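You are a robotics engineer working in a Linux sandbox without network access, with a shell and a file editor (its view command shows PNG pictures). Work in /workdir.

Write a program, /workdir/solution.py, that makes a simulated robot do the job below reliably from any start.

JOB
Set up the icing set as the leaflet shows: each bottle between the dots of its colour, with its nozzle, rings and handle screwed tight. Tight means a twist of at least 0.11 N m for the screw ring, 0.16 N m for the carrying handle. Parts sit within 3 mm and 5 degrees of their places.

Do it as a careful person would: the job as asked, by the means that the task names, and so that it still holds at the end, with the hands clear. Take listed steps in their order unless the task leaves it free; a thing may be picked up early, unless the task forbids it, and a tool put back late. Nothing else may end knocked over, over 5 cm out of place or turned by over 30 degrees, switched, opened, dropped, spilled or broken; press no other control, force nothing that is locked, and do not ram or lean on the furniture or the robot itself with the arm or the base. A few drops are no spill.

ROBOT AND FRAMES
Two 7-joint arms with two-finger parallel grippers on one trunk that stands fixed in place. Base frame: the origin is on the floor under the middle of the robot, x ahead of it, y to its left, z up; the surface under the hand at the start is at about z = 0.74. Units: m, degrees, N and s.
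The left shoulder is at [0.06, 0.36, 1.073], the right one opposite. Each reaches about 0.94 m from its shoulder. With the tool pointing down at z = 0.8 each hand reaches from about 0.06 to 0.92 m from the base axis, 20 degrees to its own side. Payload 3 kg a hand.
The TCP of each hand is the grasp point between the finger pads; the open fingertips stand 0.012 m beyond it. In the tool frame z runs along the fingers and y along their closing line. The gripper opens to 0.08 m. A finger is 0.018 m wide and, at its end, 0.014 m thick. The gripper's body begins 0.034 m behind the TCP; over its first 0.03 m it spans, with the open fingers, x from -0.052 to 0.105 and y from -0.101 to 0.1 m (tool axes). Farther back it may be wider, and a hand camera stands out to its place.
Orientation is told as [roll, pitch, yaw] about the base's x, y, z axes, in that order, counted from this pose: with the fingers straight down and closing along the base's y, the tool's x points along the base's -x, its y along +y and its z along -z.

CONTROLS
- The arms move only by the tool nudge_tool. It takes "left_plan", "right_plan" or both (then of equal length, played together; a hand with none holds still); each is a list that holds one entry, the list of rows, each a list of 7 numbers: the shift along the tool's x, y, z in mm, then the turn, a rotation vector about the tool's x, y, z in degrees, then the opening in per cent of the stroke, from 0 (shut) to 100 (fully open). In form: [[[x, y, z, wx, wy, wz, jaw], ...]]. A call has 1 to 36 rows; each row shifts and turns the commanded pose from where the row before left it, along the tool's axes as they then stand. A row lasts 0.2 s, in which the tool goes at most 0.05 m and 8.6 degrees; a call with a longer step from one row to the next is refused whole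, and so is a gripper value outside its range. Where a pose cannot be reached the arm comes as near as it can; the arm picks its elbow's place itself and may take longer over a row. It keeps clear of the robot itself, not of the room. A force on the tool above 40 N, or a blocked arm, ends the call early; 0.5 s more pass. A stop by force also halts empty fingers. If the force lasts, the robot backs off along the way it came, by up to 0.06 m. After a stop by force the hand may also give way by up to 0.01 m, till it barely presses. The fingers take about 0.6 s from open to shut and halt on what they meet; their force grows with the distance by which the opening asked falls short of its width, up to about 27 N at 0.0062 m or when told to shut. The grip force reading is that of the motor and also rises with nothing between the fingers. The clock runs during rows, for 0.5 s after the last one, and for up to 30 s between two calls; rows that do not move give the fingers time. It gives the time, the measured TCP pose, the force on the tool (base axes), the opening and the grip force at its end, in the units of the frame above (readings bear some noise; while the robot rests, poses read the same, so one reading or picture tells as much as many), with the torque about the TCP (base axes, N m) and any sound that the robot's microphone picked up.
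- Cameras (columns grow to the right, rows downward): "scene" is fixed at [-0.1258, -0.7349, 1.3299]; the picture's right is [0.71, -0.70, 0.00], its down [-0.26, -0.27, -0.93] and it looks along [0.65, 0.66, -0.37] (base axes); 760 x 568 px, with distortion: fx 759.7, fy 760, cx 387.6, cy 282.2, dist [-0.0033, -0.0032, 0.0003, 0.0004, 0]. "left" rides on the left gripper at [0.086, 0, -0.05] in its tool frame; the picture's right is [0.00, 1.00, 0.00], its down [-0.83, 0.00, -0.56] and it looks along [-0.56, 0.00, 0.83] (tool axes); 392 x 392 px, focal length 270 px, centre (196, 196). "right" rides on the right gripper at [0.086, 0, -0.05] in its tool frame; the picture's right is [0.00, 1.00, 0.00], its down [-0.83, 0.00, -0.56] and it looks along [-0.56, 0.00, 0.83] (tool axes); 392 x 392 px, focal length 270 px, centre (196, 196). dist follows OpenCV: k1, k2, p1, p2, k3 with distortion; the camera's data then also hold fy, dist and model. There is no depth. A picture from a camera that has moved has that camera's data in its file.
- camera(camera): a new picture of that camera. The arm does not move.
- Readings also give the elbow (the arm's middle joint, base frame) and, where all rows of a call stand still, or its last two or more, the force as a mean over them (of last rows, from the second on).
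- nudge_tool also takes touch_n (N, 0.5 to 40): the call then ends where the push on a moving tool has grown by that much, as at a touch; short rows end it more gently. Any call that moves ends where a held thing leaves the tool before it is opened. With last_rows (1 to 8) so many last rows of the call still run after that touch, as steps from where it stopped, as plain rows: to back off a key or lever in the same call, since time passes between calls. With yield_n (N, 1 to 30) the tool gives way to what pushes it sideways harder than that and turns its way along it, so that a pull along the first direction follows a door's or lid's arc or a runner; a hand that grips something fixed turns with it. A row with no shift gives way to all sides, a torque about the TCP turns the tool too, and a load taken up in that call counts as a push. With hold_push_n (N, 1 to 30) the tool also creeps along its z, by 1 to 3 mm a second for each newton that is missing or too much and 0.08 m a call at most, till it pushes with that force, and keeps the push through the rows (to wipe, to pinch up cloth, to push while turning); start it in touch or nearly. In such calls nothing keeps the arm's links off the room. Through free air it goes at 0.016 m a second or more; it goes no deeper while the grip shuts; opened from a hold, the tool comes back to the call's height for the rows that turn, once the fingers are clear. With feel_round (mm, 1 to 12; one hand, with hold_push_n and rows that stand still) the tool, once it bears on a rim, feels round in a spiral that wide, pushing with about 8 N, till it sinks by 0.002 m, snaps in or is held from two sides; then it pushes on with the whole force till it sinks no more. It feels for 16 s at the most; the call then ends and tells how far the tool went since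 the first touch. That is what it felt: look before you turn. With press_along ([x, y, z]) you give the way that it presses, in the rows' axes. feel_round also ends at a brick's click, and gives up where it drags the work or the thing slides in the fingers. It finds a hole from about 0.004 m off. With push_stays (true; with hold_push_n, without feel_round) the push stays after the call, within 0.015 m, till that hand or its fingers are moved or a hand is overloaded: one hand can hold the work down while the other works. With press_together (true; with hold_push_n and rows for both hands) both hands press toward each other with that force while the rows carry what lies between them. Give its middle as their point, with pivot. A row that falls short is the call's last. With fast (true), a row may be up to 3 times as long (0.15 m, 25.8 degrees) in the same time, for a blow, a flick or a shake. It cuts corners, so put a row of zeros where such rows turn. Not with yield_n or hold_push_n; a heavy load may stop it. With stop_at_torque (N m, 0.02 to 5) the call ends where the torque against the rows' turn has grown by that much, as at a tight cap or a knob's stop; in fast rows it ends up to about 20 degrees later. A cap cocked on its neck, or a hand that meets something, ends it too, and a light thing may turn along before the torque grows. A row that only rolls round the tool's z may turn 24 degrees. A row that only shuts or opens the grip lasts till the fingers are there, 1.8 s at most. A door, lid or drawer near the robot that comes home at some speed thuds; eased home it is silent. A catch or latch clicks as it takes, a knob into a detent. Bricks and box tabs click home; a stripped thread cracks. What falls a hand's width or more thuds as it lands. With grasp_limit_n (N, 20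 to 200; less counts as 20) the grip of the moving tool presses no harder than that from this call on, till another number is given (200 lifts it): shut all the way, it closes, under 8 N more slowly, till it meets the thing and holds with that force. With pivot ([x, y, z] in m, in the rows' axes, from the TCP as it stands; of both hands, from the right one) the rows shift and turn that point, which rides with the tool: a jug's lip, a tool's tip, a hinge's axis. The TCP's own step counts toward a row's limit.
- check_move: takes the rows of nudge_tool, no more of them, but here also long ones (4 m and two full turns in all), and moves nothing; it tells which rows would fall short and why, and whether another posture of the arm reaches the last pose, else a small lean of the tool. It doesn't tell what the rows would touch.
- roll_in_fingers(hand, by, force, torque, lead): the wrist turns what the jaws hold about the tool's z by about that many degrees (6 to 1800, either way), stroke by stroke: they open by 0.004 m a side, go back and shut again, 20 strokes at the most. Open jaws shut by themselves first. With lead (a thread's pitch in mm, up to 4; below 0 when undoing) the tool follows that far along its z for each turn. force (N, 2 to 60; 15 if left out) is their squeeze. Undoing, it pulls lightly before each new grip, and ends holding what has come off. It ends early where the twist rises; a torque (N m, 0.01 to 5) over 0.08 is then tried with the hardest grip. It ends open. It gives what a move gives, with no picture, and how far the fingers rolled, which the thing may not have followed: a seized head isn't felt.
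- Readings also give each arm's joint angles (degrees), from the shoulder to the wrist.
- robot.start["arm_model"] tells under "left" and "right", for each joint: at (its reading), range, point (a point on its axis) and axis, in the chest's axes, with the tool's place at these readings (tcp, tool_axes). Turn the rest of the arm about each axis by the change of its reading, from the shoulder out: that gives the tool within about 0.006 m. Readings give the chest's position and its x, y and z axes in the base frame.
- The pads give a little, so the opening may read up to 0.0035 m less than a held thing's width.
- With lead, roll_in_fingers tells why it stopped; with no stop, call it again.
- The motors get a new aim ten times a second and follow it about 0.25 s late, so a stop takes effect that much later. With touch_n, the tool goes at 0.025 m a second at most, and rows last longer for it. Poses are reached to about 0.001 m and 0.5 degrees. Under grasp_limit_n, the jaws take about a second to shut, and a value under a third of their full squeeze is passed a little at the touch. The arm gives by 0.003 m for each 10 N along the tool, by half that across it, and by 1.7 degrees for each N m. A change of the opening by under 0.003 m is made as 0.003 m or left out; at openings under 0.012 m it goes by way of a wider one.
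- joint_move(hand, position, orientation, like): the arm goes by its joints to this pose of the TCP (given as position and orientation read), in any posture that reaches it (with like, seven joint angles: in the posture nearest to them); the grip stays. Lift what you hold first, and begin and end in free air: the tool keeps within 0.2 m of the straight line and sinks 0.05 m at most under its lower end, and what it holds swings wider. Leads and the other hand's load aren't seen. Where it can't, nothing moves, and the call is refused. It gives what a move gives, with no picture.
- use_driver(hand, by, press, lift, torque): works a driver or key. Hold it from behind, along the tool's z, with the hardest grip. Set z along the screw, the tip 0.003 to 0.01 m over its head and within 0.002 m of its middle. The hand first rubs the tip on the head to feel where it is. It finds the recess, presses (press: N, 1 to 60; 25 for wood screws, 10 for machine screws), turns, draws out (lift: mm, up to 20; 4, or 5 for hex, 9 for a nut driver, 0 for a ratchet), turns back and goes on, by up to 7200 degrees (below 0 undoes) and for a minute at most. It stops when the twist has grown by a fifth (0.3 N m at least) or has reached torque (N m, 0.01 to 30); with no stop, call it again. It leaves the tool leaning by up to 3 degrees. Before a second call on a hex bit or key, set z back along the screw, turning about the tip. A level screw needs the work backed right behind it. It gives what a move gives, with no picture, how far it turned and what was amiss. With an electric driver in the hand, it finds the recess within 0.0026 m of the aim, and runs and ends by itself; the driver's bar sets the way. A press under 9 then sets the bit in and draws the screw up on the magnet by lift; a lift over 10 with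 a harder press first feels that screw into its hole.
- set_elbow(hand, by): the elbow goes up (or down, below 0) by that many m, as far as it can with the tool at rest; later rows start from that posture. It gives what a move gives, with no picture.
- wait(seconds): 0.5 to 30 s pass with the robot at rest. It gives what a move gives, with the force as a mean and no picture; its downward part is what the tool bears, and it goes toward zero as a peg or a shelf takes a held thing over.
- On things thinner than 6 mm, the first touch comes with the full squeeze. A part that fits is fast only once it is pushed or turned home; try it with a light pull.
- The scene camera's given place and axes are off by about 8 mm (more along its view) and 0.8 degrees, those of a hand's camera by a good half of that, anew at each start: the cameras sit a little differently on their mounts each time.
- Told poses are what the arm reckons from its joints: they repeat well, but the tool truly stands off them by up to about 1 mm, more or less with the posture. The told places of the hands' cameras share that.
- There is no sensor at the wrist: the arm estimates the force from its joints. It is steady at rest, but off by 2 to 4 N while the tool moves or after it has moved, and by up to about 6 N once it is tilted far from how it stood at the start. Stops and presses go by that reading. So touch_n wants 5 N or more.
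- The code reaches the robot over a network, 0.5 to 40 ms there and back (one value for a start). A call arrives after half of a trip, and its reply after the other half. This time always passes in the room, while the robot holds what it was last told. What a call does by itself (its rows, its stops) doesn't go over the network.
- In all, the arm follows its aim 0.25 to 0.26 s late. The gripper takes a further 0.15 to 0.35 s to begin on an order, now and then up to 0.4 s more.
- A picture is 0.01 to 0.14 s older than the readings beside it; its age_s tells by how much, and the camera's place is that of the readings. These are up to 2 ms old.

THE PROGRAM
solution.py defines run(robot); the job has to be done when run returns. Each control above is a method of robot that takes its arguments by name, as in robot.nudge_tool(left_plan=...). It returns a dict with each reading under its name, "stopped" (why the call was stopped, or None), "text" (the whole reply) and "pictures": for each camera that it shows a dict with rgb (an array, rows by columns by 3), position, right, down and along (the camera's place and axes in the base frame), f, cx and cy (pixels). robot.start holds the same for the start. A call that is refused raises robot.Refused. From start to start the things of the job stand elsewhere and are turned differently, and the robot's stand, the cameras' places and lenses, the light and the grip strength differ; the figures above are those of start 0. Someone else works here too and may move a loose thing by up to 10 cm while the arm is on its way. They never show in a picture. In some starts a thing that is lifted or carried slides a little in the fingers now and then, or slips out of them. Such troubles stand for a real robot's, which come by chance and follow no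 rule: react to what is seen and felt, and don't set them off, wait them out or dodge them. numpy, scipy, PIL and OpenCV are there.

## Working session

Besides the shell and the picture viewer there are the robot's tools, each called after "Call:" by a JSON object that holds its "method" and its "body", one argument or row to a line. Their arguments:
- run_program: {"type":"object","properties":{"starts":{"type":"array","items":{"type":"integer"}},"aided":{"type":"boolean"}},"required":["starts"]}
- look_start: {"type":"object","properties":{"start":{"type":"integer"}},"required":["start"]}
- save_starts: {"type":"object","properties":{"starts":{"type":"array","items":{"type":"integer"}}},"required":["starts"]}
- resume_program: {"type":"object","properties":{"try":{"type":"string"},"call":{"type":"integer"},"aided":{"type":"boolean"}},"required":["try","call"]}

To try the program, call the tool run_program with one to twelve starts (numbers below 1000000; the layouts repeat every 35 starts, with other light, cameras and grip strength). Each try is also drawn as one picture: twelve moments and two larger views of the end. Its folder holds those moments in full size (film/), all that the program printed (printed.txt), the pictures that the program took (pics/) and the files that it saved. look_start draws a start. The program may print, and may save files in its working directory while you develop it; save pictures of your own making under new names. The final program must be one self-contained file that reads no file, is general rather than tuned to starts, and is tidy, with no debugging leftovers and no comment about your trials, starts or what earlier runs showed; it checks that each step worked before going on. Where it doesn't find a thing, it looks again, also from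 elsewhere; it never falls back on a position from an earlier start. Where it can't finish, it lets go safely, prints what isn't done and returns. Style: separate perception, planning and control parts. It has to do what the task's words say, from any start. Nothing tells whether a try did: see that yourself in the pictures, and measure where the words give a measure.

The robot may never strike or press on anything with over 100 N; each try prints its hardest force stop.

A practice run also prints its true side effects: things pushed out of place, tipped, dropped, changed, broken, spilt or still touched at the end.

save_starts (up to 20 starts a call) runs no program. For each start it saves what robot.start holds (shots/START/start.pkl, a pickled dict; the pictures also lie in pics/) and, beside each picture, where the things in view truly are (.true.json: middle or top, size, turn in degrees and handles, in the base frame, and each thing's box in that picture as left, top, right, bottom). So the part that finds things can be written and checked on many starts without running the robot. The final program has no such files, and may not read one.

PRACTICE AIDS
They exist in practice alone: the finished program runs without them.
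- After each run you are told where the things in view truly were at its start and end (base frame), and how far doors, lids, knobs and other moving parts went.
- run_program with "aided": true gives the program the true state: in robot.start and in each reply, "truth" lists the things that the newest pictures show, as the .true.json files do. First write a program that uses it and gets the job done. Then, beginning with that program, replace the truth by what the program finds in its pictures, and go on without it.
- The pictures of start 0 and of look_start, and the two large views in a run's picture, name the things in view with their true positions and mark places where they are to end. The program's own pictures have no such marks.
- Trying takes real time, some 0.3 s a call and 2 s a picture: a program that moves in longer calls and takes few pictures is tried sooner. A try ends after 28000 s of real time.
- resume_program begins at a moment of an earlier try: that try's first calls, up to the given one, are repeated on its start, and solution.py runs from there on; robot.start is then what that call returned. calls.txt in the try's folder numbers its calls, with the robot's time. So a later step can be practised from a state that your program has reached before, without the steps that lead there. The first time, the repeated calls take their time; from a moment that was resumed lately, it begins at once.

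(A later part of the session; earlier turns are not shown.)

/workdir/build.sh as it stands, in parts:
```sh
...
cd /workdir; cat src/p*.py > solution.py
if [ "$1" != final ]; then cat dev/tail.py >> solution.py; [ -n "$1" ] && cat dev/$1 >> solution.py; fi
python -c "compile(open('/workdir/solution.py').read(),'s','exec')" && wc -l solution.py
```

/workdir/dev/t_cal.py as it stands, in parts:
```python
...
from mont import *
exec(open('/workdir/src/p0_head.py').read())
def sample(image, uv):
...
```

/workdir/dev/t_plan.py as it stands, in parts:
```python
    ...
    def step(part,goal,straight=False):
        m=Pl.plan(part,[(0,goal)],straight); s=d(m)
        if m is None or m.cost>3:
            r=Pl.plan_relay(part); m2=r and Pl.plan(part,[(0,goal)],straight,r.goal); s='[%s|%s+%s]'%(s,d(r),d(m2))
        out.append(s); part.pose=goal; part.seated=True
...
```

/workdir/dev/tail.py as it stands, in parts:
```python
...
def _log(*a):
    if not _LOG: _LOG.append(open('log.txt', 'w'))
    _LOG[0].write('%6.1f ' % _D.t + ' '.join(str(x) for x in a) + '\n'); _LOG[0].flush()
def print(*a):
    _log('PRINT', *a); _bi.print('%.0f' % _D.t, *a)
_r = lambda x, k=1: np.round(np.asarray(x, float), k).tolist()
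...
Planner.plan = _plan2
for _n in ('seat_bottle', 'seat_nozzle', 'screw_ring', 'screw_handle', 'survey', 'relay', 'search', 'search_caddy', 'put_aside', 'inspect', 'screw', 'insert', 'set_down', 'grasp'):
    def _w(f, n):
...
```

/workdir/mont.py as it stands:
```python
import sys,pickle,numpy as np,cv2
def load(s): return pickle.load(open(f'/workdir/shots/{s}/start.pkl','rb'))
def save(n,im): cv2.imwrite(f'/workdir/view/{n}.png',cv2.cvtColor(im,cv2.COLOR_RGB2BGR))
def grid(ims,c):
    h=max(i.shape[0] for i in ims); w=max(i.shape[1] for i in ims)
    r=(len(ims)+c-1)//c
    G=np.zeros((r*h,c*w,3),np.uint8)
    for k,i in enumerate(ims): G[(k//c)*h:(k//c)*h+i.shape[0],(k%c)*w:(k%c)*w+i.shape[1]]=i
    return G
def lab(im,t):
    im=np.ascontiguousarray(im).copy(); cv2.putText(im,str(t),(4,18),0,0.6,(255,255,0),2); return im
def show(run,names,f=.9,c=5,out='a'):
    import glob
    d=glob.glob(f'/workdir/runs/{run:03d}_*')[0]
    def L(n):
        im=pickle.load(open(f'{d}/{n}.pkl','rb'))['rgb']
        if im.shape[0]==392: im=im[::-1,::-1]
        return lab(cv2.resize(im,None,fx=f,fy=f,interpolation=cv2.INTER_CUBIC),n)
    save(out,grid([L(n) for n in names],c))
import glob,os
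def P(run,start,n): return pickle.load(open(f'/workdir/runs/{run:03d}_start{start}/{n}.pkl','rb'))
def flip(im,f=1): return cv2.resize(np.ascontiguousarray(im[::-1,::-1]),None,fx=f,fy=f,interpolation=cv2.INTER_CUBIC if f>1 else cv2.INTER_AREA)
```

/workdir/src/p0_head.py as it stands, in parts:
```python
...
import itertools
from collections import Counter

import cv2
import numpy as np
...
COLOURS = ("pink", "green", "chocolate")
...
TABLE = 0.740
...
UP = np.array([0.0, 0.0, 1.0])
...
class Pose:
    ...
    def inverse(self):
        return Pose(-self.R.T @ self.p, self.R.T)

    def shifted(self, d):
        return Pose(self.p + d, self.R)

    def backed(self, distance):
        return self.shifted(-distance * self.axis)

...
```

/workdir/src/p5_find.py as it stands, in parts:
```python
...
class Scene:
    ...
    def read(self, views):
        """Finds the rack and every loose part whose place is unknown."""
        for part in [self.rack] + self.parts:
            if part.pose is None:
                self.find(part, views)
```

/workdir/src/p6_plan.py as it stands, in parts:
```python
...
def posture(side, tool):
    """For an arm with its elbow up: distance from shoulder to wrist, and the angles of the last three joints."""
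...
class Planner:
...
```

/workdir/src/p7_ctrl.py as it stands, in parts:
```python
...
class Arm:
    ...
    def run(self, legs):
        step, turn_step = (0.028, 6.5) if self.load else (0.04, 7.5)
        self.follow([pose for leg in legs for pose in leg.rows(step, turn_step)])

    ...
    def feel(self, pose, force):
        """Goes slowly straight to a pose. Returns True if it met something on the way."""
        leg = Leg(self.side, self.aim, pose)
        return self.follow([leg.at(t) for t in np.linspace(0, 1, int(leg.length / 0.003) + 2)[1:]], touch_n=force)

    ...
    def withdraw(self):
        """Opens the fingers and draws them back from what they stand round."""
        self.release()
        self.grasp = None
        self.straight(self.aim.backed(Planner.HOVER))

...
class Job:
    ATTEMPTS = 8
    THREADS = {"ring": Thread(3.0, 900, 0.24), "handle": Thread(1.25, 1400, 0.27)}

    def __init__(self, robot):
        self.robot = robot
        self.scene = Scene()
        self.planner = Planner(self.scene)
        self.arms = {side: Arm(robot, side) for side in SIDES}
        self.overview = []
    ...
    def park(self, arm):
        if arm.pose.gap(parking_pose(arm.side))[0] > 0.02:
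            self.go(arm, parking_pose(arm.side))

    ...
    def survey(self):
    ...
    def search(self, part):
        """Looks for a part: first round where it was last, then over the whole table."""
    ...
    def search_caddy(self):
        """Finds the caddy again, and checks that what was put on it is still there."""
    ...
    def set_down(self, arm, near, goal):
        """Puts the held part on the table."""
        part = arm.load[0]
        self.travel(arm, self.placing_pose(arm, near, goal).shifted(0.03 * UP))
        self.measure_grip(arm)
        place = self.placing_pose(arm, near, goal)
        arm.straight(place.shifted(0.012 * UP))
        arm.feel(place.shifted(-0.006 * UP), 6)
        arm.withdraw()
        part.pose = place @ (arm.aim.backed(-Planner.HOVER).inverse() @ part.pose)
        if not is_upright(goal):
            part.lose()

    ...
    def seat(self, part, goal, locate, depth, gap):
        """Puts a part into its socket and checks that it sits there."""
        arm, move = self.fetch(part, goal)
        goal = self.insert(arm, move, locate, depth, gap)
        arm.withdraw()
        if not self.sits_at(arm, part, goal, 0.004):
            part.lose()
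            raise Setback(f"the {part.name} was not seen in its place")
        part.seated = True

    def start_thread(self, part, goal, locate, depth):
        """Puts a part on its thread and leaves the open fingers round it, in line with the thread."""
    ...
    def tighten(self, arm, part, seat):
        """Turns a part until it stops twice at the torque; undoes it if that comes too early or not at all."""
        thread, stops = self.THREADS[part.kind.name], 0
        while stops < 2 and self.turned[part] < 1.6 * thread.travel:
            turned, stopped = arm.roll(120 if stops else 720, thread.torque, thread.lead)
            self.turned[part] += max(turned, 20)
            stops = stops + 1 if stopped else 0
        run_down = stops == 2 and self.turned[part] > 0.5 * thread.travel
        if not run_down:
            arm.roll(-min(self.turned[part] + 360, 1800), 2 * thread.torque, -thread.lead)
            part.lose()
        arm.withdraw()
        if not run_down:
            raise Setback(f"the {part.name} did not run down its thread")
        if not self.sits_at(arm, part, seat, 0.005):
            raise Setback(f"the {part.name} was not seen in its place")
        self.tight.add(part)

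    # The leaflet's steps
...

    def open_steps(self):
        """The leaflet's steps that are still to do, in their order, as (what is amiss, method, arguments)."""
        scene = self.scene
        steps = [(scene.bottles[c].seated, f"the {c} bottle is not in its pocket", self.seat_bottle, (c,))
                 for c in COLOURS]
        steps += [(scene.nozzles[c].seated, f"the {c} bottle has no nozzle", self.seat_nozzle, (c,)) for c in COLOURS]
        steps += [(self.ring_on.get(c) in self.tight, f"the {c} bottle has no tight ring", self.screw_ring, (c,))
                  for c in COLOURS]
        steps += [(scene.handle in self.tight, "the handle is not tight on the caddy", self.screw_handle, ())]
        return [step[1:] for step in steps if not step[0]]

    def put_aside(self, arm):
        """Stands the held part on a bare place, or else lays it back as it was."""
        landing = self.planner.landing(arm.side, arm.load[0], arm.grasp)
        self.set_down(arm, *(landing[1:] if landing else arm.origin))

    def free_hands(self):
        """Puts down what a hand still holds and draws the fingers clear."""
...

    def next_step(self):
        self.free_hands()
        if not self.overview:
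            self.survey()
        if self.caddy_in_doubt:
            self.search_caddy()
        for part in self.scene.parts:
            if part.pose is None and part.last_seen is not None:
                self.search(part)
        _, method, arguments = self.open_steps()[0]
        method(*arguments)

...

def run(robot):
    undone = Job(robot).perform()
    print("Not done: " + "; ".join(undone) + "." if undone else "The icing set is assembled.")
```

```bash
cd /workdir; python - <<'E'
f='src/p7_ctrl.py'
s=open(f).read()
def sub(a,b):
    global s
    assert s.count(a)==1,(a,s.count(a)); s=s.replace(a,b)
def between(a,b,new):
    global s
    i=s.index(a); j=s.index(b,i); s=s[:i]+new+s[j:]
sub('''        arm.feel(place.shifted(-0.006 * UP), 6)
        arm.withdraw()
        part.pose = place @ (arm.aim.backed(-Planner.HOVER).inverse() @ part.pose)
''','''        arm.feel(place.shifted(-0.006 * UP), 6)
        part.pose = place @ arm.load[1]
        arm.withdraw()
''')
sub('''        self.tight.add(part)
''','''        part.seated = True
        self.tight.add(part)
''')
between("    def open_steps(","    def put_aside(",'''    def open_stages(self):
        """What is still to do, stage by stage in the leaflet's order; each step is (what is amiss, its action)."""
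        scene = self.scene
        stages = [
            [(f"the {c} bottle is not in its pocket", partial(self.seat_bottle, c))
             for c in COLOURS if not scene.bottles[c].seated],
            [(f"the {c} bottle has no nozzle", partial(self.seat_nozzle, c))
             for c in COLOURS if not scene.nozzles[c].seated],
            [(f"the {c} bottle has no tight ring", partial(self.screw_ring, c))
             for c in COLOURS if self.ring_on.get(c) not in self.tight],
            [("the handle is not tight on the caddy", self.screw_handle)] if scene.handle not in self.tight else []]
        return [stage for stage in stages if stage]

''')
between("    def next_step(","def run(robot)",'''    def prepare(self):
        """Frees the hands and finds whatever is unknown, in doubt or has been dropped."""
        self.free_hands()
        if not self.overview:
            self.survey()
        if self.caddy_in_doubt:
            self.search_caddy()
        for part in self.scene.parts:
            if part.pose is None and part.last_seen is not None:
                self.search(part)

    def let_go(self):
        """Lowers what a hand could not put down until it touches, and opens the fingers."""
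        for arm in self.arms.values():
            if arm.load:
                arm.feel(arm.aim.shifted((TABLE - arm.aim.p[2]) * UP), 6)
                arm.withdraw()

    def finish(self):
        self.free_hands()
        for arm in self.arms.values():
            self.park(arm)

    def attempt(self, action):
        try:
            action()
            return True
        except (Setback, self.robot.Refused) as setback:
            print(f"Setback: {setback}.")
            return False

    def perform(self):
        """Works through the stages in order, trying each step several times. Returns what is left undone."""
        tries = Counter()
        while self.open_stages() and any(self.attempt(self.prepare) for _ in range(3)):
            amiss, action = min(self.open_stages()[0], key=lambda step: tries[step[0]])
            if tries[amiss] == self.ATTEMPTS:
                break
            tries[amiss] += 1
            self.attempt(action)
        any(self.attempt(action) for action in (self.finish, self.finish, lambda: (self.let_go(), self.finish())))
        return [amiss for stage in self.open_stages() for amiss, _ in stage]


''')
sub("ATTEMPTS = 8","ATTEMPTS = 6")
open(f,'w').write(s)
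f='src/p0_head.py'; s=open(f).read(); sub("from collections import Counter\n","from collections import Counter\nfrom functools import partial\n"); open(f,'w').write(s)
f='dev/tail.py'; s=open(f).read(); sub("'screw', 'insert', 'set_down', 'grasp')","'tighten', 'insert', 'set_down', 'take', 'hand_over', 'resume_thread')")
sub("for _n in (","""_ph = Planner.plan_handover
def _ph2(s, part, start):
    t0 = _time.time(); m = _ph(s, part, start)
    _log('    handover', part.name, '%.1fs' % (_time.time() - t0), m and (m.side, 'cost %.2f' % m.cost, vars(m.grasp), _r(m.goal.p, 3), _r(m.goal.axis, 2), _r(posture(m.side, m.place), 2), _r(posture(m.onward.side, m.onward.take), 2))); return m
Planner.plan_handover = _ph2
for _n in (""")
open(f,'w').write(s)
E
./build.sh; grep -n "camera\|view 3[0-9]\|view 4" runs/013_start1/log.txt | sed -n 1,16p; ./L 13 1 240 300 150 | grep -v refit
```

```text
1897 solution.py
10:  11.4   #9 view 4 left
204: 199.0   #108 view 30 left
210: 204.9   #110 view 31 left
220: 218.1   #116 view 32 left
231: 228.5   #122 view 33 left
238: 238.8   #125 view 34 left
253: 254.5   #134 view 35 left
264: 262.4   #140 view 36 left
274: 274.8   #146 view 37 left
288: 363.2   #156 view 38 left
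293: 365.8   #158 view 39 left
302: 378.3   #164 view 40 left
316: 467.0   #174 view 41 left
321: 470.3   #176 view 42 left
323: 472.9   #178 view 43 left
 240.0 #126 nudge l 3 [0.5695,0.0697,0.7945] [0.0,-0.0,79.0] F [2.0,-0.4,1.8] op 0.0476 
 243.4 #127 nudge l 14 {touch_n: 12} [0.5698,0.0704,0.756] [0.0,-0.0,79.0] F [0.4,-1.6,1.9] op 0.0476 
 245.0 #128 nudge l 1 [0.5697,0.0704,0.756] [0.0,-0.0,79.0] F [0.2,-1.6,1.7] op 0.0325 
 246.2 #129 nudge l 3 [0.5699,0.0702,0.7862] [0.0,-0.0,79.0] F [1.5,0.0,1.4] op 0.0325 
 246.2 -- insert
 247.6 #130 nudge l 33 [0.5699,0.07,0.8737] [-0.0,-0.0,79.0] F [0.0,-0.5,-0.9] op 0.0 STOP stopped in row 5 (left hand): the held thing left the tool;
 247.6 PRINT Setback: stopped in row 5 (left hand): the held thing left the tool; the commanded pose is now the measured one.
 249.0 #131 nudge l 1 [0.5699,0.0699,0.8735] [-0.0,-0.0,79.0] F [0.0,-0.4,-0.6] op 0.0473 
 250.3 #132 nudge l 4 [0.5695,0.0698,0.9736] [-0.0,-0.0,79.0] F [2.1,-1.5,-2.1] op 0.0473 
 250.3 == screw_ring pink
 250.3 plan ring 0.2s (left,cost 0.10,{height: 0.015,angle: 0,width: 0.0332,opening: 0.047,short: 0.0},[0.597,-0.038,0.754],[0.59,0.04,35.69,-5.24],[0
 254.5 #133 nudge l 17 [0.5967,-0.0377,0.8542] [0.0,0.0,-32.0] F [-0.7,-0.5,1.0] op 0.0502 
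 254.5 -- grasp ring
 255.7 #135 nudge l 3 [0.5951,-0.0372,0.7946] [0.0,0.0,-32.0] F [1.2,1.3,2.5] op 0.0473 
 259.0 #136 nudge l 14 {touch_n: 12} [0.5962,-0.0378,0.7672] [0.0,-0.0,-32.0] F [0.3,-0.5,5.8] op 0.0473 STOP stopped in row 13 (left hand): TOUCH 
 259.0 PRINT Setback: the fingers met something on the way to the ring.
 259.7 #137 nudge l 1 [0.596,-0.0373,0.7675] [0.0,-0.0,-32.0] F [0.5,-0.3,5.3] op 0.0471 
 261.1 #138 nudge l 4 [0.5953,-0.0367,0.8665] [-0.0,-0.0,-32.0] F [1.2,-1.2,1.1] op 0.0473 
 261.1 == screw_ring pink
 261.1 plan ring 0.2s (left,cost 0.08,{height: 0.015,angle: 0,width: 0.0332,opening: 0.047,short: 0.0},[0.596,-0.037,0.755],[0.59,0.03,35.7,3.81],[0.6
 262.4 #139 nudge l 3 [0.5956,-0.0365,0.8545] [-1.0,0.0,-40.0] F [0.5,-0.1,1.4] op 0.0502 
 262.4 -- grasp ring
 263.7 #141 nudge l 3 [0.5957,-0.0369,0.7952] [0.0,-0.0,-40.0] F [0.0,1.4,0.1] op 0.0473 
 267.1 #142 nudge l 14 {touch_n: 12} [0.5958,-0.037,0.7547] [0.0,-0.0,-40.0] F [1.5,0.0,1.5] op 0.0473 
 268.7 #143 nudge l 1 [0.5958,-0.037,0.7547] [0.0,-0.0,-40.0] F [1.5,0.0,1.4] op 0.0328 
 269.9 #144 nudge l 3 [0.5957,-0.0366,0.7842] [0.0,-0.0,-40.0] F [2.8,-0.6,-0.9] op 0.0328 
 269.9 -- insert
 274.8 #145 nudge l 21 [0.6223,0.2212,0.9086] [-0.0,-0.0,-60.0] F [1.5,-0.3,1.9] op 0.0328 
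 274.8 held ring 37 sup 0.73 base moved [-1.8,0.2,1.1] turn [-0.0,0.1,0.1] at [0.6235,0.2194,0.9002] tilt 0.3 err [0.5,-0.6,-0.8] tilt 0
 275.7 #147 nudge l 1 [0.6214,0.2225,0.9029] [-0.0,-0.0,-60.0] F [0.5,0.2,1.1] op 0.0328 
 279.6 #148 nudge l 15 {touch_n: 6} [0.6215,0.2223,0.8595] [-0.0,-0.0,-60.0] F [0.1,-1.8,0.6] op 0.0328 STOP stopped in row 15 (left hand): TOUCH 
 279.6 INSERTED ring [0.3,0.0,-3.8]
 279.6 == screw
 280.7 #149 nudge l 1 [0.6211,0.2226,0.8596] [-0.0,-0.0,-60.0] F [1.1,-1.5,-0.1] op 0.0468 
 281.5 #150 nudge l 1 [0.6222,0.2205,0.8598] [-0.0,-0.0,-60.0] F [0.8,-0.5,-1.1] op 0.0468 
```

Call:
{"method": "run_program", "body": {
  "starts": [1,0,4,6,7,8,9,10],
  "aided": true
}}

```text
start 1: the program ran to its end; ended at 677 s after 179 calls; force stops 0; side effects: none; picture: runs/014_start1/film.png
truly, at the start (base frame, m): marble caddy middle [0.567, 0.215, 0.764], turned 95.0 degrees; chocolate icing bottle middle [0.51, 0.466, 0.789], turned -53.0 degrees; silver star nozzle middle [0.676, -0.076, 0.767], turned -91.0 degrees; pink icing bottle middle [0.672, 0.405, 0.789], turned -69.0 degrees; gold round nozzle middle [0.678, 0.034, 0.767], turned -91.0 degrees; green icing bottle middle [0.501, 0.382, 0.789], turned -125.0 degrees; blue leaf nozzle middle [0.677, -0.021, 0.767], turned -91.0 degrees; screw ring middle [0.569, 0.071, 0.747], turned -71.0 degrees; screw ring middle [0.475, -0.018, 0.747], turned -88.0 degrees; screw ring middle [0.596, -0.037, 0.747], turned -70.0 degrees; carrying handle middle [0.675, -0.134, 0.824], turned -91.0 degrees; nozzle rack middle [0.676, -0.051, 0.753], turned -91.0 degrees; icing set leaflet middle [0.843, 0.301, 0.873], turned -83.0 degrees
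truly, at the end (base frame, m): marble caddy middle [0.567, 0.215, 0.764], turned 95.0 degrees; chocolate icing bottle middle [0.543, 0.164, 0.799], turned 156.0 degrees; silver star nozzle middle [0.543, 0.164, 0.861], turned 160.0 degrees; pink icing bottle middle [0.623, 0.22, 0.799], turned -174.0 degrees; gold round nozzle middle [0.622, 0.22, 0.861], turned -78.0 degrees; green icing bottle middle [0.534, 0.26, 0.799], turned -143.0 degrees; blue leaf nozzle middle [0.534, 0.26, 0.861], turned -70.0 degrees; screw ring middle [0.623, 0.22, 0.846], turned 132.0 degrees; screw ring middle [0.534, 0.26, 0.846], turned -73.0 degrees; screw ring middle [0.543, 0.164, 0.846], turned -115.0 degrees; carrying handle middle [0.567, 0.215, 0.845], turned -71.0 degrees
677 The icing set is assembled.
sim 677 real 1132 calls 179 views 41

start 0: the program ran to its end; ended at 652 s after 203 calls; force stops 0; side effects: none; picture: runs/014_start0/film.png
truly, at the start (base frame, m): marble caddy middle [0.558, 0.251, 0.764], turned -98.0 degrees; chocolate icing bottle middle [0.751, 0.538, 0.789], turned 71.0 degrees; silver star nozzle middle [0.73, -0.03, 0.767], turned -90.0 degrees; pink icing bottle middle [0.702, 0.339, 0.789], turned -92.0 degrees; gold round nozzle middle [0.73, 0.08, 0.767], turned -90.0 degrees; green icing bottle middle [0.531, 0.454, 0.789], turned 160.0 degrees; blue leaf nozzle middle [0.73, 0.025, 0.767], turned -90.0 degrees; screw ring middle [0.599, 0.081, 0.747], turned 47.0 degrees; screw ring middle [0.511, 0.079, 0.747], turned -75.0 degrees; screw ring middle [0.659, 0.037, 0.747], turned -73.0 degrees; carrying handle middle [0.671, -0.088, 0.754], turned 8.0 degrees; nozzle rack middle [0.73, -0.005, 0.753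], turned -90.0 degrees; icing set leaflet middle [0.897, 0.256, 0.873], turned -96.0 degrees
truly, at the end (base frame, m): marble caddy middle [0.558, 0.251, 0.764], turned -98.0 degrees; chocolate icing bottle middle [0.593, 0.296, 0.799], turned -37.0 degrees; silver star nozzle middle [0.592, 0.295, 0.861], turned -56.0 degrees; pink icing bottle middle [0.503, 0.259, 0.799], turned -7.0 degrees; gold round nozzle middle [0.503, 0.259, 0.861], turned 162.0 degrees; green icing bottle middle [0.579, 0.2, 0.799], turned 113.0 degrees; blue leaf nozzle middle [0.58, 0.199, 0.861], turned -65.0 degrees; screw ring middle [0.579, 0.2, 0.846], turned 30.0 degrees; screw ring middle [0.503, 0.259, 0.846], turned -81.0 degrees; screw ring middle [0.593, 0.296, 0.846], turned -106.0 degrees; carrying handle middle [0.48, 0.02, 0.754], turned -91.0 degrees
210 Setback: the left arm fell short.
351 Setback: the green bottle was not where it had been.
618 Setback: no way was found to take the handle.
618 Setback: no way was found to take the handle.
618 Setback: no way was found to take the handle.
618 Setback: no way was found to take the handle.
618 Setback: no way was found to take the handle.
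618 Setback: no way was found to take the handle.
652 Not done: the handle is not tight on the caddy.
sim 652 real 1123 calls 203 views 49

start 4: the program ran to its end; ended at 545 s after 164 calls; force stops 0; side effects: none; picture: runs/014_start4/film.png
truly, at the start (base frame, m): marble caddy middle [0.609, 0.094, 0.764], turned -94.0 degrees; chocolate icing bottle middle [0.536, 0.376, 0.789], turned -153.0 degrees; silver star nozzle middle [0.777, -0.126, 0.767], turned -94.0 degrees; pink icing bottle middle [0.636, 0.272, 0.789], turned 26.0 degrees; gold round nozzle middle [0.785, -0.016, 0.767], turned -94.0 degrees; green icing bottle middle [0.51, 0.282, 0.789], turned -114.0 degrees; blue leaf nozzle middle [0.781, -0.071, 0.767], turned -94.0 degrees; screw ring middle [0.53, -0.116, 0.747], turned -10.0 degrees; screw ring middle [0.641, -0.153, 0.747], turned 155.0 degrees; screw ring middle [0.696, -0.141, 0.747], turned -94.0 degrees; carrying handle middle [0.777, -0.169, 0.759], turned 52.0 degrees; icing set leaflet middle [0.876, 0.245, 0.873], turned -93.0 degrees
truly, at the end (base frame, m): marble caddy middle [0.609, 0.094, 0.764], turned -95.0 degrees; chocolate icing bottle middle [0.641, 0.14, 0.799], turned 145.0 degrees; silver star nozzle middle [0.641, 0.14, 0.861], turned -45.0 degrees; pink icing bottle middle [0.553, 0.099, 0.799], turned -6.0 degrees; gold round nozzle middle [0.552, 0.098, 0.861], turned -58.0 degrees; green icing bottle middle [0.632, 0.044, 0.799], turned -65.0 degrees; blue leaf nozzle middle [0.633, 0.044, 0.861], turned -100.0 degrees; screw ring middle [0.553, 0.099, 0.846], turned -7.0 degrees; screw ring middle [0.641, 0.14, 0.846], turned 166.0 degrees; screw ring middle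 [0.632, 0.044, 0.846], turned -48.0 degrees; carrying handle middle [0.777, -0.169, 0.759], turned 52.0 degrees
518 Setback: no way was found to take the handle.
518 Setback: no way was found to take the handle.
518 Setback: no way was found to take the handle.
518 Setback: no way was found to take the handle.
518 Setback: no way was found to take the handle.
518 Setback: no way was found to take the handle.
545 Not done: the handle is not tight on the caddy.
sim 545 real 925 calls 164 views 38

start 6: the program ran to its end; ended at 175 s after 89 calls; force stops 0; side effects: none; picture: runs/014_start6/film.png
truly, at the start (base frame, m): marble caddy middle [0.621, 0.107, 0.764], turned 101.0 degrees; chocolate icing bottle middle [0.617, 0.36, 0.789], turned 157.0 degrees; silver star nozzle middle [0.705, -0.18, 0.767], turned -112.0 degrees; pink icing bottle middle [0.659, 0.277, 0.789], turned -121.0 degrees; gold round nozzle middle [0.747, -0.078, 0.767], turned -112.0 degrees; green icing bottle middle [0.476, 0.267, 0.789], turned -105.0 degrees; blue leaf nozzle middle [0.726, -0.129, 0.767], turned -112.0 degrees; screw ring middle [0.471, -0.014, 0.747], turned -79.0 degrees; screw ring middle [0.481, -0.118, 0.747], turned 74.0 degrees; screw ring middle [0.506, -0.238, 0.747], turned -125.0 degrees; carrying handle middle [0.683, -0.233, 0.824], turned -112.0 degrees; icing set leaflet middle [0.867, 0.288, 0.873], turned -89.0 degrees; nozzle rack middle [0.714, -0.157, 0.753], turned -112.0 degrees
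truly, at the end (base frame, m): marble caddy middle [0.621, 0.107, 0.764], turned 101.0 degrees; chocolate icing bottle middle [0.527, 0.373, 0.762], turned 3.0 degrees; silver star nozzle middle [0.705, -0.18, 0.767], turned -112.0 degrees; pink icing bottle middle [0.676, 0.117, 0.799], turned -170.0 degrees; gold round nozzle middle [0.747, -0.078, 0.767], turned -112.0 degrees; green icing bottle middle [0.585, 0.149, 0.799], turned -139.0 degrees; blue leaf nozzle middle [0.726, -0.129, 0.767], turned -112.0 degrees; screw ring middle [0.471, -0.014, 0.747], turned -79.0 degrees; screw ring middle [0.481, -0.118, 0.747], turned 74.0 degrees; screw ring middle [0.506, -0.238, 0.747], turned -125.0 degrees; carrying handle middle [0.683, -0.233, 0.824], turned -112.0 degrees
120 Setback: stopped in row 6 (left hand): the held thing left the tool; the commanded pose is now the measured one.
124 Setback: the chocolate bottle left the fingers.
170 Setback: no way was found to take the chocolate bottle.
170 Setback: no way was found to take the chocolate bottle.
170 Setback: no way was found to take the chocolate bottle.
170 Setback: no way was found to take the chocolate bottle.
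170 Setback: no way was found to take the chocolate bottle.
175 Not done: the chocolate bottle is not in its pocket; the pink bottle has no nozzle; the green bottle has no nozzle; the chocolate bottle has no nozzle; the pink bottle has no tight ring; the green bottle has no tight ring; the chocolate bottle has no tight ring; the handle is not tight on the caddy.
sim 175 real 299 calls 89 views 30

start 7: the program ran to its end; ended at 798 s after 213 calls; force stops 0; side effects: none; picture: runs/014_start7/film.png
truly, at the start (base frame, m): marble caddy middle [0.648, 0.085, 0.764], turned 79.0 degrees; chocolate icing bottle middle [0.594, 0.416, 0.789], turned 30.0 degrees; silver star nozzle middle [0.745, -0.186, 0.767], turned -86.0 degrees; pink icing bottle middle [0.73, 0.32, 0.789], turned 145.0 degrees; gold round nozzle middle [0.737, -0.077, 0.767], turned -86.0 degrees; green icing bottle middle [0.601, 0.247, 0.789], turned 64.0 degrees; blue leaf nozzle middle [0.741, -0.132, 0.767], turned -86.0 degrees; screw ring middle [0.541, -0.077, 0.747], turned -115.0 degrees; screw ring middle [0.613, -0.109, 0.747], turned -87.0 degrees; screw ring middle [0.673, -0.218, 0.747], turned -84.0 degrees; carrying handle middle [0.749, -0.244, 0.824], turned -86.0 degrees; nozzle rack middle [0.743, -0.161, 0.753], turned -86.0 degrees; icing set leaflet middle [0.915, 0.135, 0.873], turned -94.0 degrees
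truly, at the end (base frame, m): marble caddy middle [0.648, 0.085, 0.764], turned 79.0 degrees; chocolate icing bottle middle [0.611, 0.044, 0.799], turned -131.0 degrees; silver star nozzle middle [0.611, 0.043, 0.861], turned -150.0 degrees; pink icing bottle middle [0.703, 0.075, 0.799], turned 80.0 degrees; gold round nozzle middle [0.703, 0.074, 0.861], turned -64.0 degrees; green icing bottle middle [0.63, 0.139, 0.799], turned 20.0 degrees; blue leaf nozzle middle [0.63, 0.138, 0.861], turned -42.0 degrees; screw ring middle [0.63, 0.139, 0.846], turned -128.0 degrees; screw ring middle [0.703, 0.075, 0.846], turned -81.0 degrees; screw ring middle [0.611, 0.044, 0.846], turned 1.0 degrees; carrying handle middle [0.648, 0.085, 0.845], turned -56.0 degrees
188 Setback: the chocolate bottle was not where it had been.
204 Setback: the right arm fell short.
250 Setback: the fingers did not close on the ring.
798 The icing set is assembled.
sim 798 real 1245 calls 213 views 47

start 8: the program ran to its end; ended at 675 s after 227 calls; force stops 0; side effects: none; picture: runs/014_start8/film.png
truly, at the start (base frame, m): marble caddy middle [0.583, 0.109, 0.764], turned 3.0 degrees; chocolate icing bottle middle [0.548, 0.453, 0.789], turned -134.0 degrees; silver star nozzle middle [0.791, -0.134, 0.767], turned -95.0 degrees; pink icing bottle middle [0.641, 0.259, 0.789], turned -98.0 degrees; gold round nozzle middle [0.799, -0.025, 0.767], turned -95.0 degrees; green icing bottle middle [0.547, 0.321, 0.789], turned -121.0 degrees; blue leaf nozzle middle [0.795, -0.079, 0.767], turned -95.0 degrees; screw ring middle [0.503, -0.068, 0.747], turned -57.0 degrees; screw ring middle [0.652, -0.037, 0.747], turned -102.0 degrees; screw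 ring middle [0.706, -0.149, 0.747], turned -97.0 degrees; carrying handle middle [0.765, -0.19, 0.76], turned -152.0 degrees; icing set leaflet middle [0.835, 0.319, 0.873], turned -95.0 degrees; nozzle rack middle [0.793, -0.109, 0.753], turned -95.0 degrees
truly, at the end (base frame, m): marble caddy middle [0.583, 0.109, 0.764], turned 3.0 degrees; chocolate icing bottle middle [0.534, 0.135, 0.799], turned -117.0 degrees; silver star nozzle middle [0.534, 0.135, 0.861], turned -82.0 degrees; pink icing bottle middle [0.586, 0.053, 0.799], turned -177.0 degrees; gold round nozzle middle [0.586, 0.053, 0.861], turned -28.0 degrees; green icing bottle middle [0.63, 0.139, 0.799], turned -57.0 degrees; blue leaf nozzle middle [0.631, 0.139, 0.861], turned -43.0 degrees; screw ring middle [0.63, 0.139, 0.846], turned -55.0 degrees; screw ring middle [0.586, 0.053, 0.846], turned -95.0 degrees; screw ring middle [0.534, 0.135, 0.846], turned -55.0 degrees; carrying handle middle [0.766, -0.191, 0.76], turned -152.0 degrees
171 Setback: the green bottle was not where it had been.
184 Setback: the right arm fell short.
226 Setback: stopped in row 1 (right hand): the held thing left the tool; the commanded pose is now the measured one.
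276 Setback: stopped in row 4 (right hand): the held thing left the tool; the commanded pose is now the measured one.
282 Setback: the ring left the fingers.
645 Setback: no way was found to take the handle.
645 Setback: no way was found to take the handle.
645 Setback: no way was found to take the handle.
645 Setback: no way was found to take the handle.
645 Setback: no way was found to take the handle.
645 Setback: no way was found to take the handle.
675 Not done: the handle is not tight on the caddy.
sim 675 real 1132 calls 227 views 57

start 9: the program ran to its end; ended at 714 s after 196 calls; force stops 0; side effects: none; picture: runs/014_start9/film.png
truly, at the start (base frame, m): marble caddy middle [0.619, 0.102, 0.764], turned -76.0 degrees; chocolate icing bottle middle [0.545, 0.418, 0.789], turned 84.0 degrees; silver star nozzle middle [0.733, -0.17, 0.767], turned -88.0 degrees; pink icing bottle middle [0.715, 0.263, 0.789], turned -62.0 degrees; gold round nozzle middle [0.73, -0.06, 0.767], turned -88.0 degrees; green icing bottle middle [0.631, 0.276, 0.789], turned -101.0 degrees; blue leaf nozzle middle [0.732, -0.115, 0.767], turned -88.0 degrees; screw ring middle [0.489, -0.065, 0.747], turned -78.0 degrees; screw ring middle [0.583, -0.129, 0.747], turned -111.0 degrees; screw ring middle [0.632, -0.209, 0.747], turned -113.0 degrees; carrying handle middle [0.616, -0.336, 0.754], turned 44.0 degrees; nozzle rack middle [0.733, -0.145, 0.753], turned -88.0 degrees; icing set leaflet middle [0.869, 0.241, 0.873], turned -92.0 degrees
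truly, at the end (base frame, m): marble caddy middle [0.619, 0.102, 0.764], turned -77.0 degrees; chocolate icing bottle middle [0.634, 0.156, 0.799], turned -17.0 degrees; silver star nozzle middle [0.634, 0.155, 0.861], turned -71.0 degrees; pink icing bottle middle [0.564, 0.089, 0.799], turned -168.0 degrees; gold round nozzle middle [0.564, 0.089, 0.861], turned -70.0 degrees; green icing bottle middle [0.658, 0.062, 0.799], turned -137.0 degrees; blue leaf nozzle middle [0.657, 0.062, 0.861], turned -69.0 degrees; screw ring middle [0.564, 0.089, 0.846], turned -76.0 degrees; screw ring middle [0.658, 0.062, 0.846], turned -109.0 degrees; screw ring middle [0.634, 0.156, 0.846], turned -100.0 degrees; carrying handle middle [0.619, 0.102, 0.845], turned -154.0 degrees
714 The icing set is assembled.
sim 714 real 1136 calls 196 views 45

start 10: the program ran to its end; ended at 896 s after 283 calls; force stops 0; side effects: none; picture: runs/014_start10/film.png
truly, at the start (base frame, m): marble caddy middle [0.722, 0.113, 0.764], turned -1.0 degrees; chocolate icing bottle middle [0.647, 0.352, 0.789], turned -105.0 degrees; silver star nozzle middle [0.791, -0.134, 0.767], turned -91.0 degrees; pink icing bottle middle [0.796, 0.317, 0.789], turned 106.0 degrees; gold round nozzle middle [0.792, -0.024, 0.767], turned -91.0 degrees; green icing bottle middle [0.552, 0.262, 0.789], turned -58.0 degrees; blue leaf nozzle middle [0.791, -0.079, 0.767], turned -91.0 degrees; screw ring middle [0.665, -0.044, 0.747], turned -57.0 degrees; screw ring middle [0.623, -0.156, 0.747], turned -92.0 degrees; screw ring middle [0.727, -0.108, 0.747], turned -85.0 degrees; carrying handle middle [0.79, -0.192, 0.824], turned -91.0 degrees; nozzle rack middle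 [0.791, -0.109, 0.753], turned -91.0 degrees; icing set leaflet middle [0.953, 0.223, 0.873], turned -93.0 degrees
truly, at the end (base frame, m): marble caddy middle [0.721, 0.113, 0.764], turned -1.0 degrees; chocolate icing bottle middle [0.674, 0.142, 0.799], turned -120.0 degrees; silver star nozzle middle [0.673, 0.142, 0.861], turned 31.0 degrees; pink icing bottle middle [0.721, 0.057, 0.799], turned 89.0 degrees; gold round nozzle middle [0.72, 0.056, 0.861], turned -99.0 degrees; green icing bottle middle [0.771, 0.14, 0.799], turned -153.0 degrees; blue leaf nozzle middle [0.771, 0.14, 0.861], turned -17.0 degrees; screw ring middle [0.721, 0.057, 0.846], turned -160.0 degrees; screw ring middle [0.674, 0.142, 0.846], turned -76.0 degrees; screw ring middle [0.771, 0.14, 0.846], turned 38.0 degrees; carrying handle middle [0.721, 0.113, 0.845], turned 17.0 degrees
93 Setback: the left arm fell short.
253 Setback: the right arm fell short.
257 Setback: the right arm fell short.
269 Setback: the chocolate bottle was not where it had been.
692 Setback: stopped in row 10 (left hand): the held thing left the tool; the commanded pose is now the measured one.
896 The icing set is assembled.
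sim 896 real 1392 calls 283 views 61
```

```bash
cd /workdir; echo ---0; ./L 14 0 196 216 210 | grep -v "refit\|caddy"; ./L 14 0 345 358 170; ./L 14 0 585 619 230 | grep -v "#\|refit" | awk '{k=$2$3$5$6$7} k!=p{print} {p=k}' | head -30
```

```text
---0
 197.5 #89 nudge r 6 {touch_n: 6} [0.5784,0.2012,0.8653] [0.0,1.0,90.0] F [0.6,0.1,1.4] op 0.0163 STOP stopped in row 6 (right hand): TOUCH 
 197.5 INSERTED blue nozzle [-0.2,0.4,1.2]
 198.7 #90 nudge r 1 [0.5783,0.2012,0.8653] [0.0,1.0,90.0] F [0.5,0.0,1.0] op 0.0343 
 200.0 #91 nudge r 4 [0.5789,0.2024,0.9653] [0.0,1.0,90.0] F [1.1,0.7,0.1] op 0.0343 
 200.0 TRUE blue leaf nozzle [0.579,0.2,0.861] yaw -70.0 tilt 0 was [0.579,0.2,0.89]
 200.0 == seat_nozzle chocolate
 200.0 plan silver nozzle 0.7s (left,cost 0.33,{height: 0.0235,angle: 0,width: 0.0164,opening: 0.034,short: 0.0},[0.73,-0.029,0.77],[0.69,0.01,55.87,49.7],[0.591,0.295,0.863],[0.45,0.0,32.34,42.98])
 200.0 -- take silver nozzle
 205.6 #93 nudge r 20 [0.339,-0.4701,1.0801] [0.0,-0.0,0.0] F [2.2,0.8,-1.8] op 0.0343 
 209.9 #94 nudge l 19 [0.7275,-0.0295,0.8668] [0.0,0.0,-80.0] F [0.3,1.5,-1.0] op 0.0503 
 209.9 PRINT Setback: the left arm fell short.
 209.9 == seat_nozzle chocolate
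 209.9 plan silver nozzle 0.7s (left,cost 0.33,{height: 0.0235,angle: 0,width: 0.0164,opening: 0.034,short: 0.0},[0.73,-0.029,0.77],[0.69,0.01,55.87,49.7],[0.591,0.295,0.863],[0.45,0.0,32.34,42.98])
 209.9 -- take silver nozzle
 211.4 #95 nudge l 1 [0.7299,-0.0279,0.87] [0.0,0.0,-80.0] F [1.2,2.1,-1.2] op 0.0503 
 212.6 #97 nudge l 3 [0.7301,-0.0298,0.8097] [0.0,0.0,-80.0] F [-0.2,0.2,-0.9] op 0.0343 
 215.9 #98 nudge l 14 {touch_n: 12} [0.7301,-0.0303,0.7708] [0.0,0.0,-80.0] F [1.0,-0.9,0.4] op 0.0343 
 345.6 #131 nudge r 1 [0.5995,0.0814,0.7546] [0.0,0.0,92.0] F [-0.5,0.5,-1.1] op 0.0328 
 346.7 #132 nudge r 3 [0.6002,0.0813,0.7847] [0.0,0.0,92.0] F [0.2,0.0,-1.4] op 0.0328 
 346.7 -- insert
 350.6 #133 nudge r 16 [0.5784,0.2011,0.908] [-0.0,-0.0,90.0] F [0.2,0.0,0.1] op 0.0328 
 350.6 held ring 34 sup 0.69 base moved [-0.3,-0.1,0.3] turn [0.0,0.8,-0.0] at [0.5785,0.2013,0.8999] tilt 0.8 err [-0.5,0.3,-1.1] tilt 0
 350.6 refit green bottle [34] sup 0.49 seen 0.30 moved [0.0,-0.3,-0.2] at [0.5783,0.2006,0.7984] tilt 0.0 err [-0.7,0.6,-0.6] tilt 0 yaw -0.2
 350.6 PRINT Setback: the green bottle was not where it had been.
 350.6 -- put_aside
 350.6 == set_down
 355.3 #135 nudge r 19 [0.4794,0.0205,0.7859] [0.0,-1.0,90.0] F [0.7,0.5,-0.4] op 0.033 
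 355.3 held ring 35 sup 0.72 base moved [-0.7,0.1,0.8] turn [-0.1,-0.2,-0.0] at [0.4794,0.0214,0.777] tilt 0.0 err [-0.6,1.4,-1.0] tilt 1
 356.6 #137 nudge r 3 [0.4799,0.019,0.7678] [0.0,-1.0,90.0] F [0.6,1.0,0.0] op 0.033 
 589.8 find handle [44,45] 2.6s | 0.66 at [0.6714,-0.0874,0.753] tilt 88.0 err [0.4,0.6,-1.0] tilt 87 | 0.48 at [0.671,-0.0878,0.7518] tilt 86.8 err [0.0,0.2,-2.2] tilt 87
 589.8 plan handle 0.7s (right,cost 4.33,{height: 0.07,angle: 90,width: 0.009,opening: 0.028,short: 0.0},[0.671,-0.087,0.753],[0.59,-3.26,36.4,-72.87],[0.48,0.02,0.81],[0.6,-69.24,101.41,-27.55])
 589.8 plan handle 0.5s (right,cost 2.92,{height: 0.07,angle: 90,width: 0.009,opening: 0.028,short: 0.0},[0.671,-0.087,0.753],[0.59,-3.26,36.4,-72.87],[0.48,0.02,0.754],[0.5,3.1,25.59,39.25])
 589.8 plan handle 1.7s (right,cost 1.83,{height: 0.085,angle: 90,width: 0.009,opening: 0.028,short: 0.0},[0.465,0.02,0.755],[0.49,3.31,24.37,40.09],[0.48,0.02,0.825],[0.59,-69.34,101.66,-28.18])
 604.6 == set_down
 608.5 TRUE carrying handle [0.481,0.02,0.784] yaw -91.0 tilt 87 was [0.671,-0.088,0.754]
 608.5 held handle 47 sup 0.77 base moved [-0.1,-0.2,-0.7] turn [-0.0,0.1,-0.2] at [0.4807,0.0197,0.7849] tilt 87.8 err [-0.3,-0.3,0.9] tilt 87
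 614.1 == search handle
 615.8 TRUE carrying handle [0.48,0.02,0.754] yaw -91.0 tilt 87 was [0.481,0.02,0.784]
 618.5 find handle [48,49] 1.6s | 0.55 at [0.4791,0.0201,0.7495] tilt 87.0 err [-0.9,0.1,-4.5] tilt 87 | 0.45 at [0.4797,0.0189,0.7555] tilt 94.8 err [-0.3,-1.1,1.5] tilt 87
 618.5 plan handle 0.6s None
 618.5 -- relay handle
 618.5 -- take handle
 618.5 PRINT Setback: no way was found to take the handle.
 618.5 == screw_handle
 618.5 plan handle 0.6s None
 618.5 -- relay handle
 618.5 -- take handle
 618.5 PRINT Setback: no way was found to take the handle.
 618.5 == screw_handle
 618.5 plan handle 0.6s None
 618.5 -- relay handle
 618.5 -- take handle
 618.5 PRINT Setback: no way was found to take the handle.
 618.5 == screw_handle
 618.5 plan handle 0.6s None
 618.5 -- relay handle
 618.5 -- take handle
 618.5 PRINT Setback: no way was found to take the handle.
 618.5 == screw_handle
```

```bash
cd /workdir; for s in 4 8; do echo --- $s; grep -E "handle" runs/014_start$s/log.txt | sed "s/'//g; s/  */ /g" | grep -v "PRINT\|==\|--" | cut -c1-200 | uniq -f1 | head -9; done; cd dev; cat > t_v.py <<'E'
from lib import *
ims=[]
for a in sys.argv[2:]:
    s,n=map(int,a.split(':')); ims.append(lab(flip(P(int(sys.argv[1]),s,'v%03d'%n)['pic']['rgb'],1),a))
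save('a',grid(ims,3))
E
grep -E "find handle" ../runs/014_start4/log.txt | cut -c1-60 | head -3;  python t_v.py 14 4:8 4:7 4:37 8:8 8:7 8:56
```

```text
--- 4
 34.2 find handle [1, 2, 3, 4, 5, 6, 7, 8, 9, 10, 11] 47.0s | 0.61 at [0.7776, -0.1688, 0.7571] tilt 88.4 err [0.6, 0.2, -1.9] tilt 90 | 0.38 at [0.7398, -0.0748, 0.7622] tilt 92.9 err [-37.2, 94.2, 3
 183.9 refit handle [27] sup 0.83 seen 0.99 moved [-1.1, 0.7, 4.9] at [0.7771, -0.1673, 0.758] tilt 91.7 err [0.1, 1.7, -1.0] tilt 90
 315.9 refit handle [33] sup 0.79 seen 0.78 moved [-0.1, -0.1, 2.4] at [0.7776, -0.1687, 0.7572] tilt 90.3 err [0.6, 0.3, -1.8] tilt 90
 518.2 plan handle 0.4s None
 518.2 plan handle 0.3s None
 518.2 plan handle 0.4s None
 518.2 plan handle 0.5s None
 518.2 plan handle 0.4s None
 518.2 plan handle 0.6s None
--- 8
 35.7 find handle [1, 2, 3, 4, 5, 6, 7, 8, 9, 10, 11] 48.4s | 0.59 at [0.7647, -0.1933, 0.7557] tilt 93.3 err [-0.3, -3.3, -4.3] tilt 94 | 0.55 at [0.7667, -0.1918, 0.7578] tilt 96.0 err [1.7, -1.8, -
 437.5 refit handle [52] sup 0.58 seen 0.84 moved [-1.5, 0.3, 0.6] at [0.764, -0.1926, 0.7567] tilt 92.9 err [-2.0, -1.6, -3.3] tilt 94
 644.7 plan handle 0.6s None
 644.7 plan handle 0.7s None
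 644.7 plan handle 0.6s None
 644.7 plan handle 0.5s None
 644.7 plan handle 0.6s None
 644.7 plan handle 0.5s None
 644.7 plan handle 0.6s None
  34.2     find handle [1, 2, 3, 4, 5, 6, 7, 8, 9, 10, 11] 4
```

View /workdir/view/a.png

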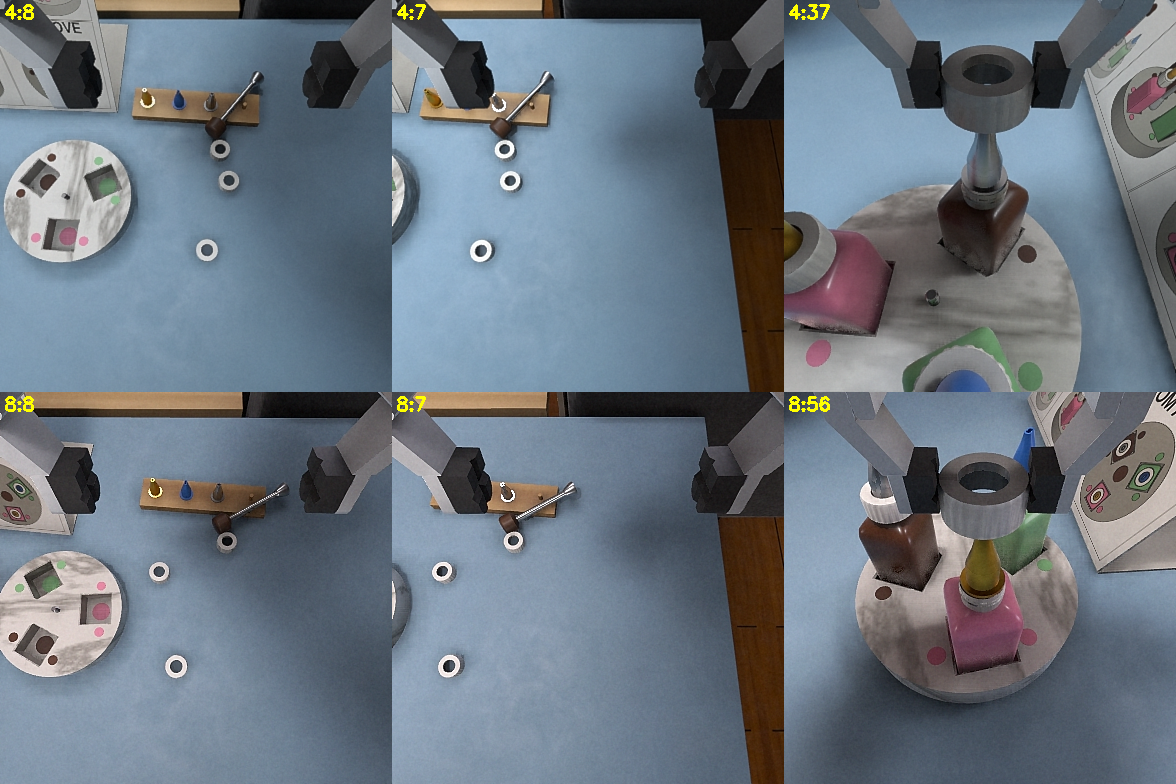

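```bash
cd /workdir; ./L 14 6 114 171 215 | awk '{k=$2$3$5$6$7} k!=p{print} {p=k}' | grep -v "refit [^c]" | head -48
```

```text
 115.9 #57 nudge l 14 {touch_n: 12} [0.6162,0.3599,0.8112] [-0.0,8.0,-23.0] F [0.8,0.6,-0.1] op 0.0566 
 117.7 #58 nudge l 1 [0.6162,0.3599,0.8113] [-0.0,8.0,-23.0] F [1.3,0.8,-0.6] op 0.0437 
 118.8 #59 nudge l 3 [0.6155,0.3599,0.8404] [-0.0,8.0,-23.0] F [0.5,-0.1,-4.6] op 0.0437 
 118.8 -- insert
 120.5 #60 nudge l 25 [0.6157,0.3594,0.9389] [0.0,8.0,-23.0] F [-1.4,-0.4,1.2] op 0.0325 STOP stopped in row 6 (left hand): the held thing left the tool; the commanded pose is now the measured one 
 120.5 PRINT Setback: stopped in row 6 (left hand): the held thing left the tool; the commanded pose is now the measured one.
 120.5 -- put_aside
 120.5 == set_down
 124.0 #61 nudge l 14 [0.3999,0.1206,0.8412] [-0.0,8.0,-90.0] F [1.0,1.5,-1.3] op 0.0 
 124.0 TRUE chocolate icing bottle [0.527,0.373,0.762] yaw 3.0 tilt 90 was [0.617,0.36,0.789]
 124.0 PRINT Setback: the chocolate bottle left the fingers.
 125.3 #63 nudge l 1 [0.3998,0.1206,0.8411] [-0.0,8.0,-90.0] F [0.7,1.7,-1.3] op 0.0566 
 126.7 #64 nudge l 4 [0.4005,0.1057,0.9406] [-0.0,8.0,-90.0] F [1.2,0.1,-0.9] op 0.0566 
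 126.7 == search chocolate bottle
 129.8 #65 nudge l 13 [0.3877,0.1231,0.9748] [0.0,19.0,-10.0] F [0.0,0.6,-1.5] op 0.0796 
 132.4 #67 nudge l 10 [0.3962,0.1323,0.9741] [-0.0,19.0,-70.0] F [-0.2,0.3,-0.6] op 0.0796 
 132.4 find chocolate bottle [20,21] 1.0s | 0.22 at [0.582,0.0771,0.7936] tilt 96.5 err [55.0,-295.9,31.6] tilt 90 yaw 30.5 | 0.14 at [0.5542,0.0781,0.8242] tilt 0.0 err [27.2,-294.9,62.2] tilt 90 yaw 18.2
 135.9 #69 nudge l 11 [0.4231,0.1438,1.0511] [0.0,19.0,-135.0] F [0.7,-0.7,-1.1] op 0.0796 
 141.5 #71 nudge l 25 [0.3729,0.1014,1.052] [0.0,19.0,35.0] F [0.8,2.9,-1.7] op 0.0796 
 141.5 find chocolate bottle [20,21,22,23] 1.4s
 145.7 #73 nudge l 12 [0.5765,0.4404,1.0915] [0.0,20.0,0.0] F [-0.1,-0.4,0.4] op 0.0796 
 147.7 #75 nudge l 7 [0.5774,0.2395,1.0903] [0.0,20.0,0.0] F [0.1,1.8,-0.5] op 0.0796 
 150.5 #77 nudge l 7 [0.5774,0.0414,1.0912] [0.0,20.0,0.0] F [0.5,0.1,0.1] op 0.0796 
 154.1 #79 nudge l 14 [0.3404,0.4697,1.0796] [0.0,0.0,-0.0] F [2.2,1.0,-1.4] op 0.0796 
 156.6 #80 nudge r 9 [0.5787,-0.2795,1.0898] [-0.0,20.0,0.0] F [1.6,-1.8,1.0] op 0.0796 
 158.3 #82 nudge r 6 [0.5773,-0.1,1.0896] [-0.0,20.0,0.0] F [1.5,-2.8,1.8] op 0.0796 
 158.3 find chocolate bottle [24,25,26,27,28] 2.0s | 0.55 at [0.5418,0.375,0.7619] tilt 86.9 err [14.8,2.0,-0.1] tilt 90 yaw -0.7 | 0.24 at [0.6037,0.0638,0.7893] tilt 91.7 err [76.7,-309.2,27.3] tilt 90 yaw -22.9
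 158.3 == seat_bottle chocolate
 158.3 plan chocolate bottle 0.1s (left,cost 2.75,{height: 0.064,angle: 68,width: 0.0439,opening: 0.057,short: 0.0},[0.557,0.376,0.763],[0.49,-1.26,44.89,178.65],[0.4,0.12,0.804],[0.52,34.99,89.54,16.1])
 158.3 -- relay chocolate bottle
 158.3 -- take chocolate bottle
 158.3 -- inspect chocolate bottle
 163.9 #84 nudge r 13 [0.3409,-0.4703,1.0815] [-0.0,0.0,0.0] F [0.3,-1.3,0.4] op 0.0796 
 166.2 #85 nudge l 9 [0.5411,0.374,0.8801] [-0.0,12.0,42.0] F [0.4,0.9,0.4] op 0.0566 
 169.5 #87 nudge l 13 [0.5415,0.375,0.8798] [0.0,12.0,-38.0] F [0.2,1.4,-0.6] op 0.0566 
 169.5 find chocolate bottle [29,30] 2.5s | 0.77 at [0.5262,0.3735,0.7627] tilt 88.7 err [-0.8,0.5,0.7] tilt 90 yaw 4.1 | 0.45 at [0.5429,0.3751,0.7628] tilt 90.1 err [15.9,2.1,0.8] tilt 90 yaw 1.0
 169.5 plan chocolate bottle 0.0s None
 169.5 PRINT Setback: no way was found to take the chocolate bottle.
 169.5 == seat_bottle chocolate
 169.5 plan chocolate bottle 0.0s None
 169.5 -- relay chocolate bottle
 169.5 -- take chocolate bottle
 169.5 PRINT Setback: no way was found to take the chocolate bottle.
 169.5 == seat_bottle chocolate
 169.5 plan chocolate bottle 0.0s None
 169.5 -- relay chocolate bottle
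 169.5 -- take chocolate bottle
 169.5 PRINT Setback: no way was found to take the chocolate bottle.
```

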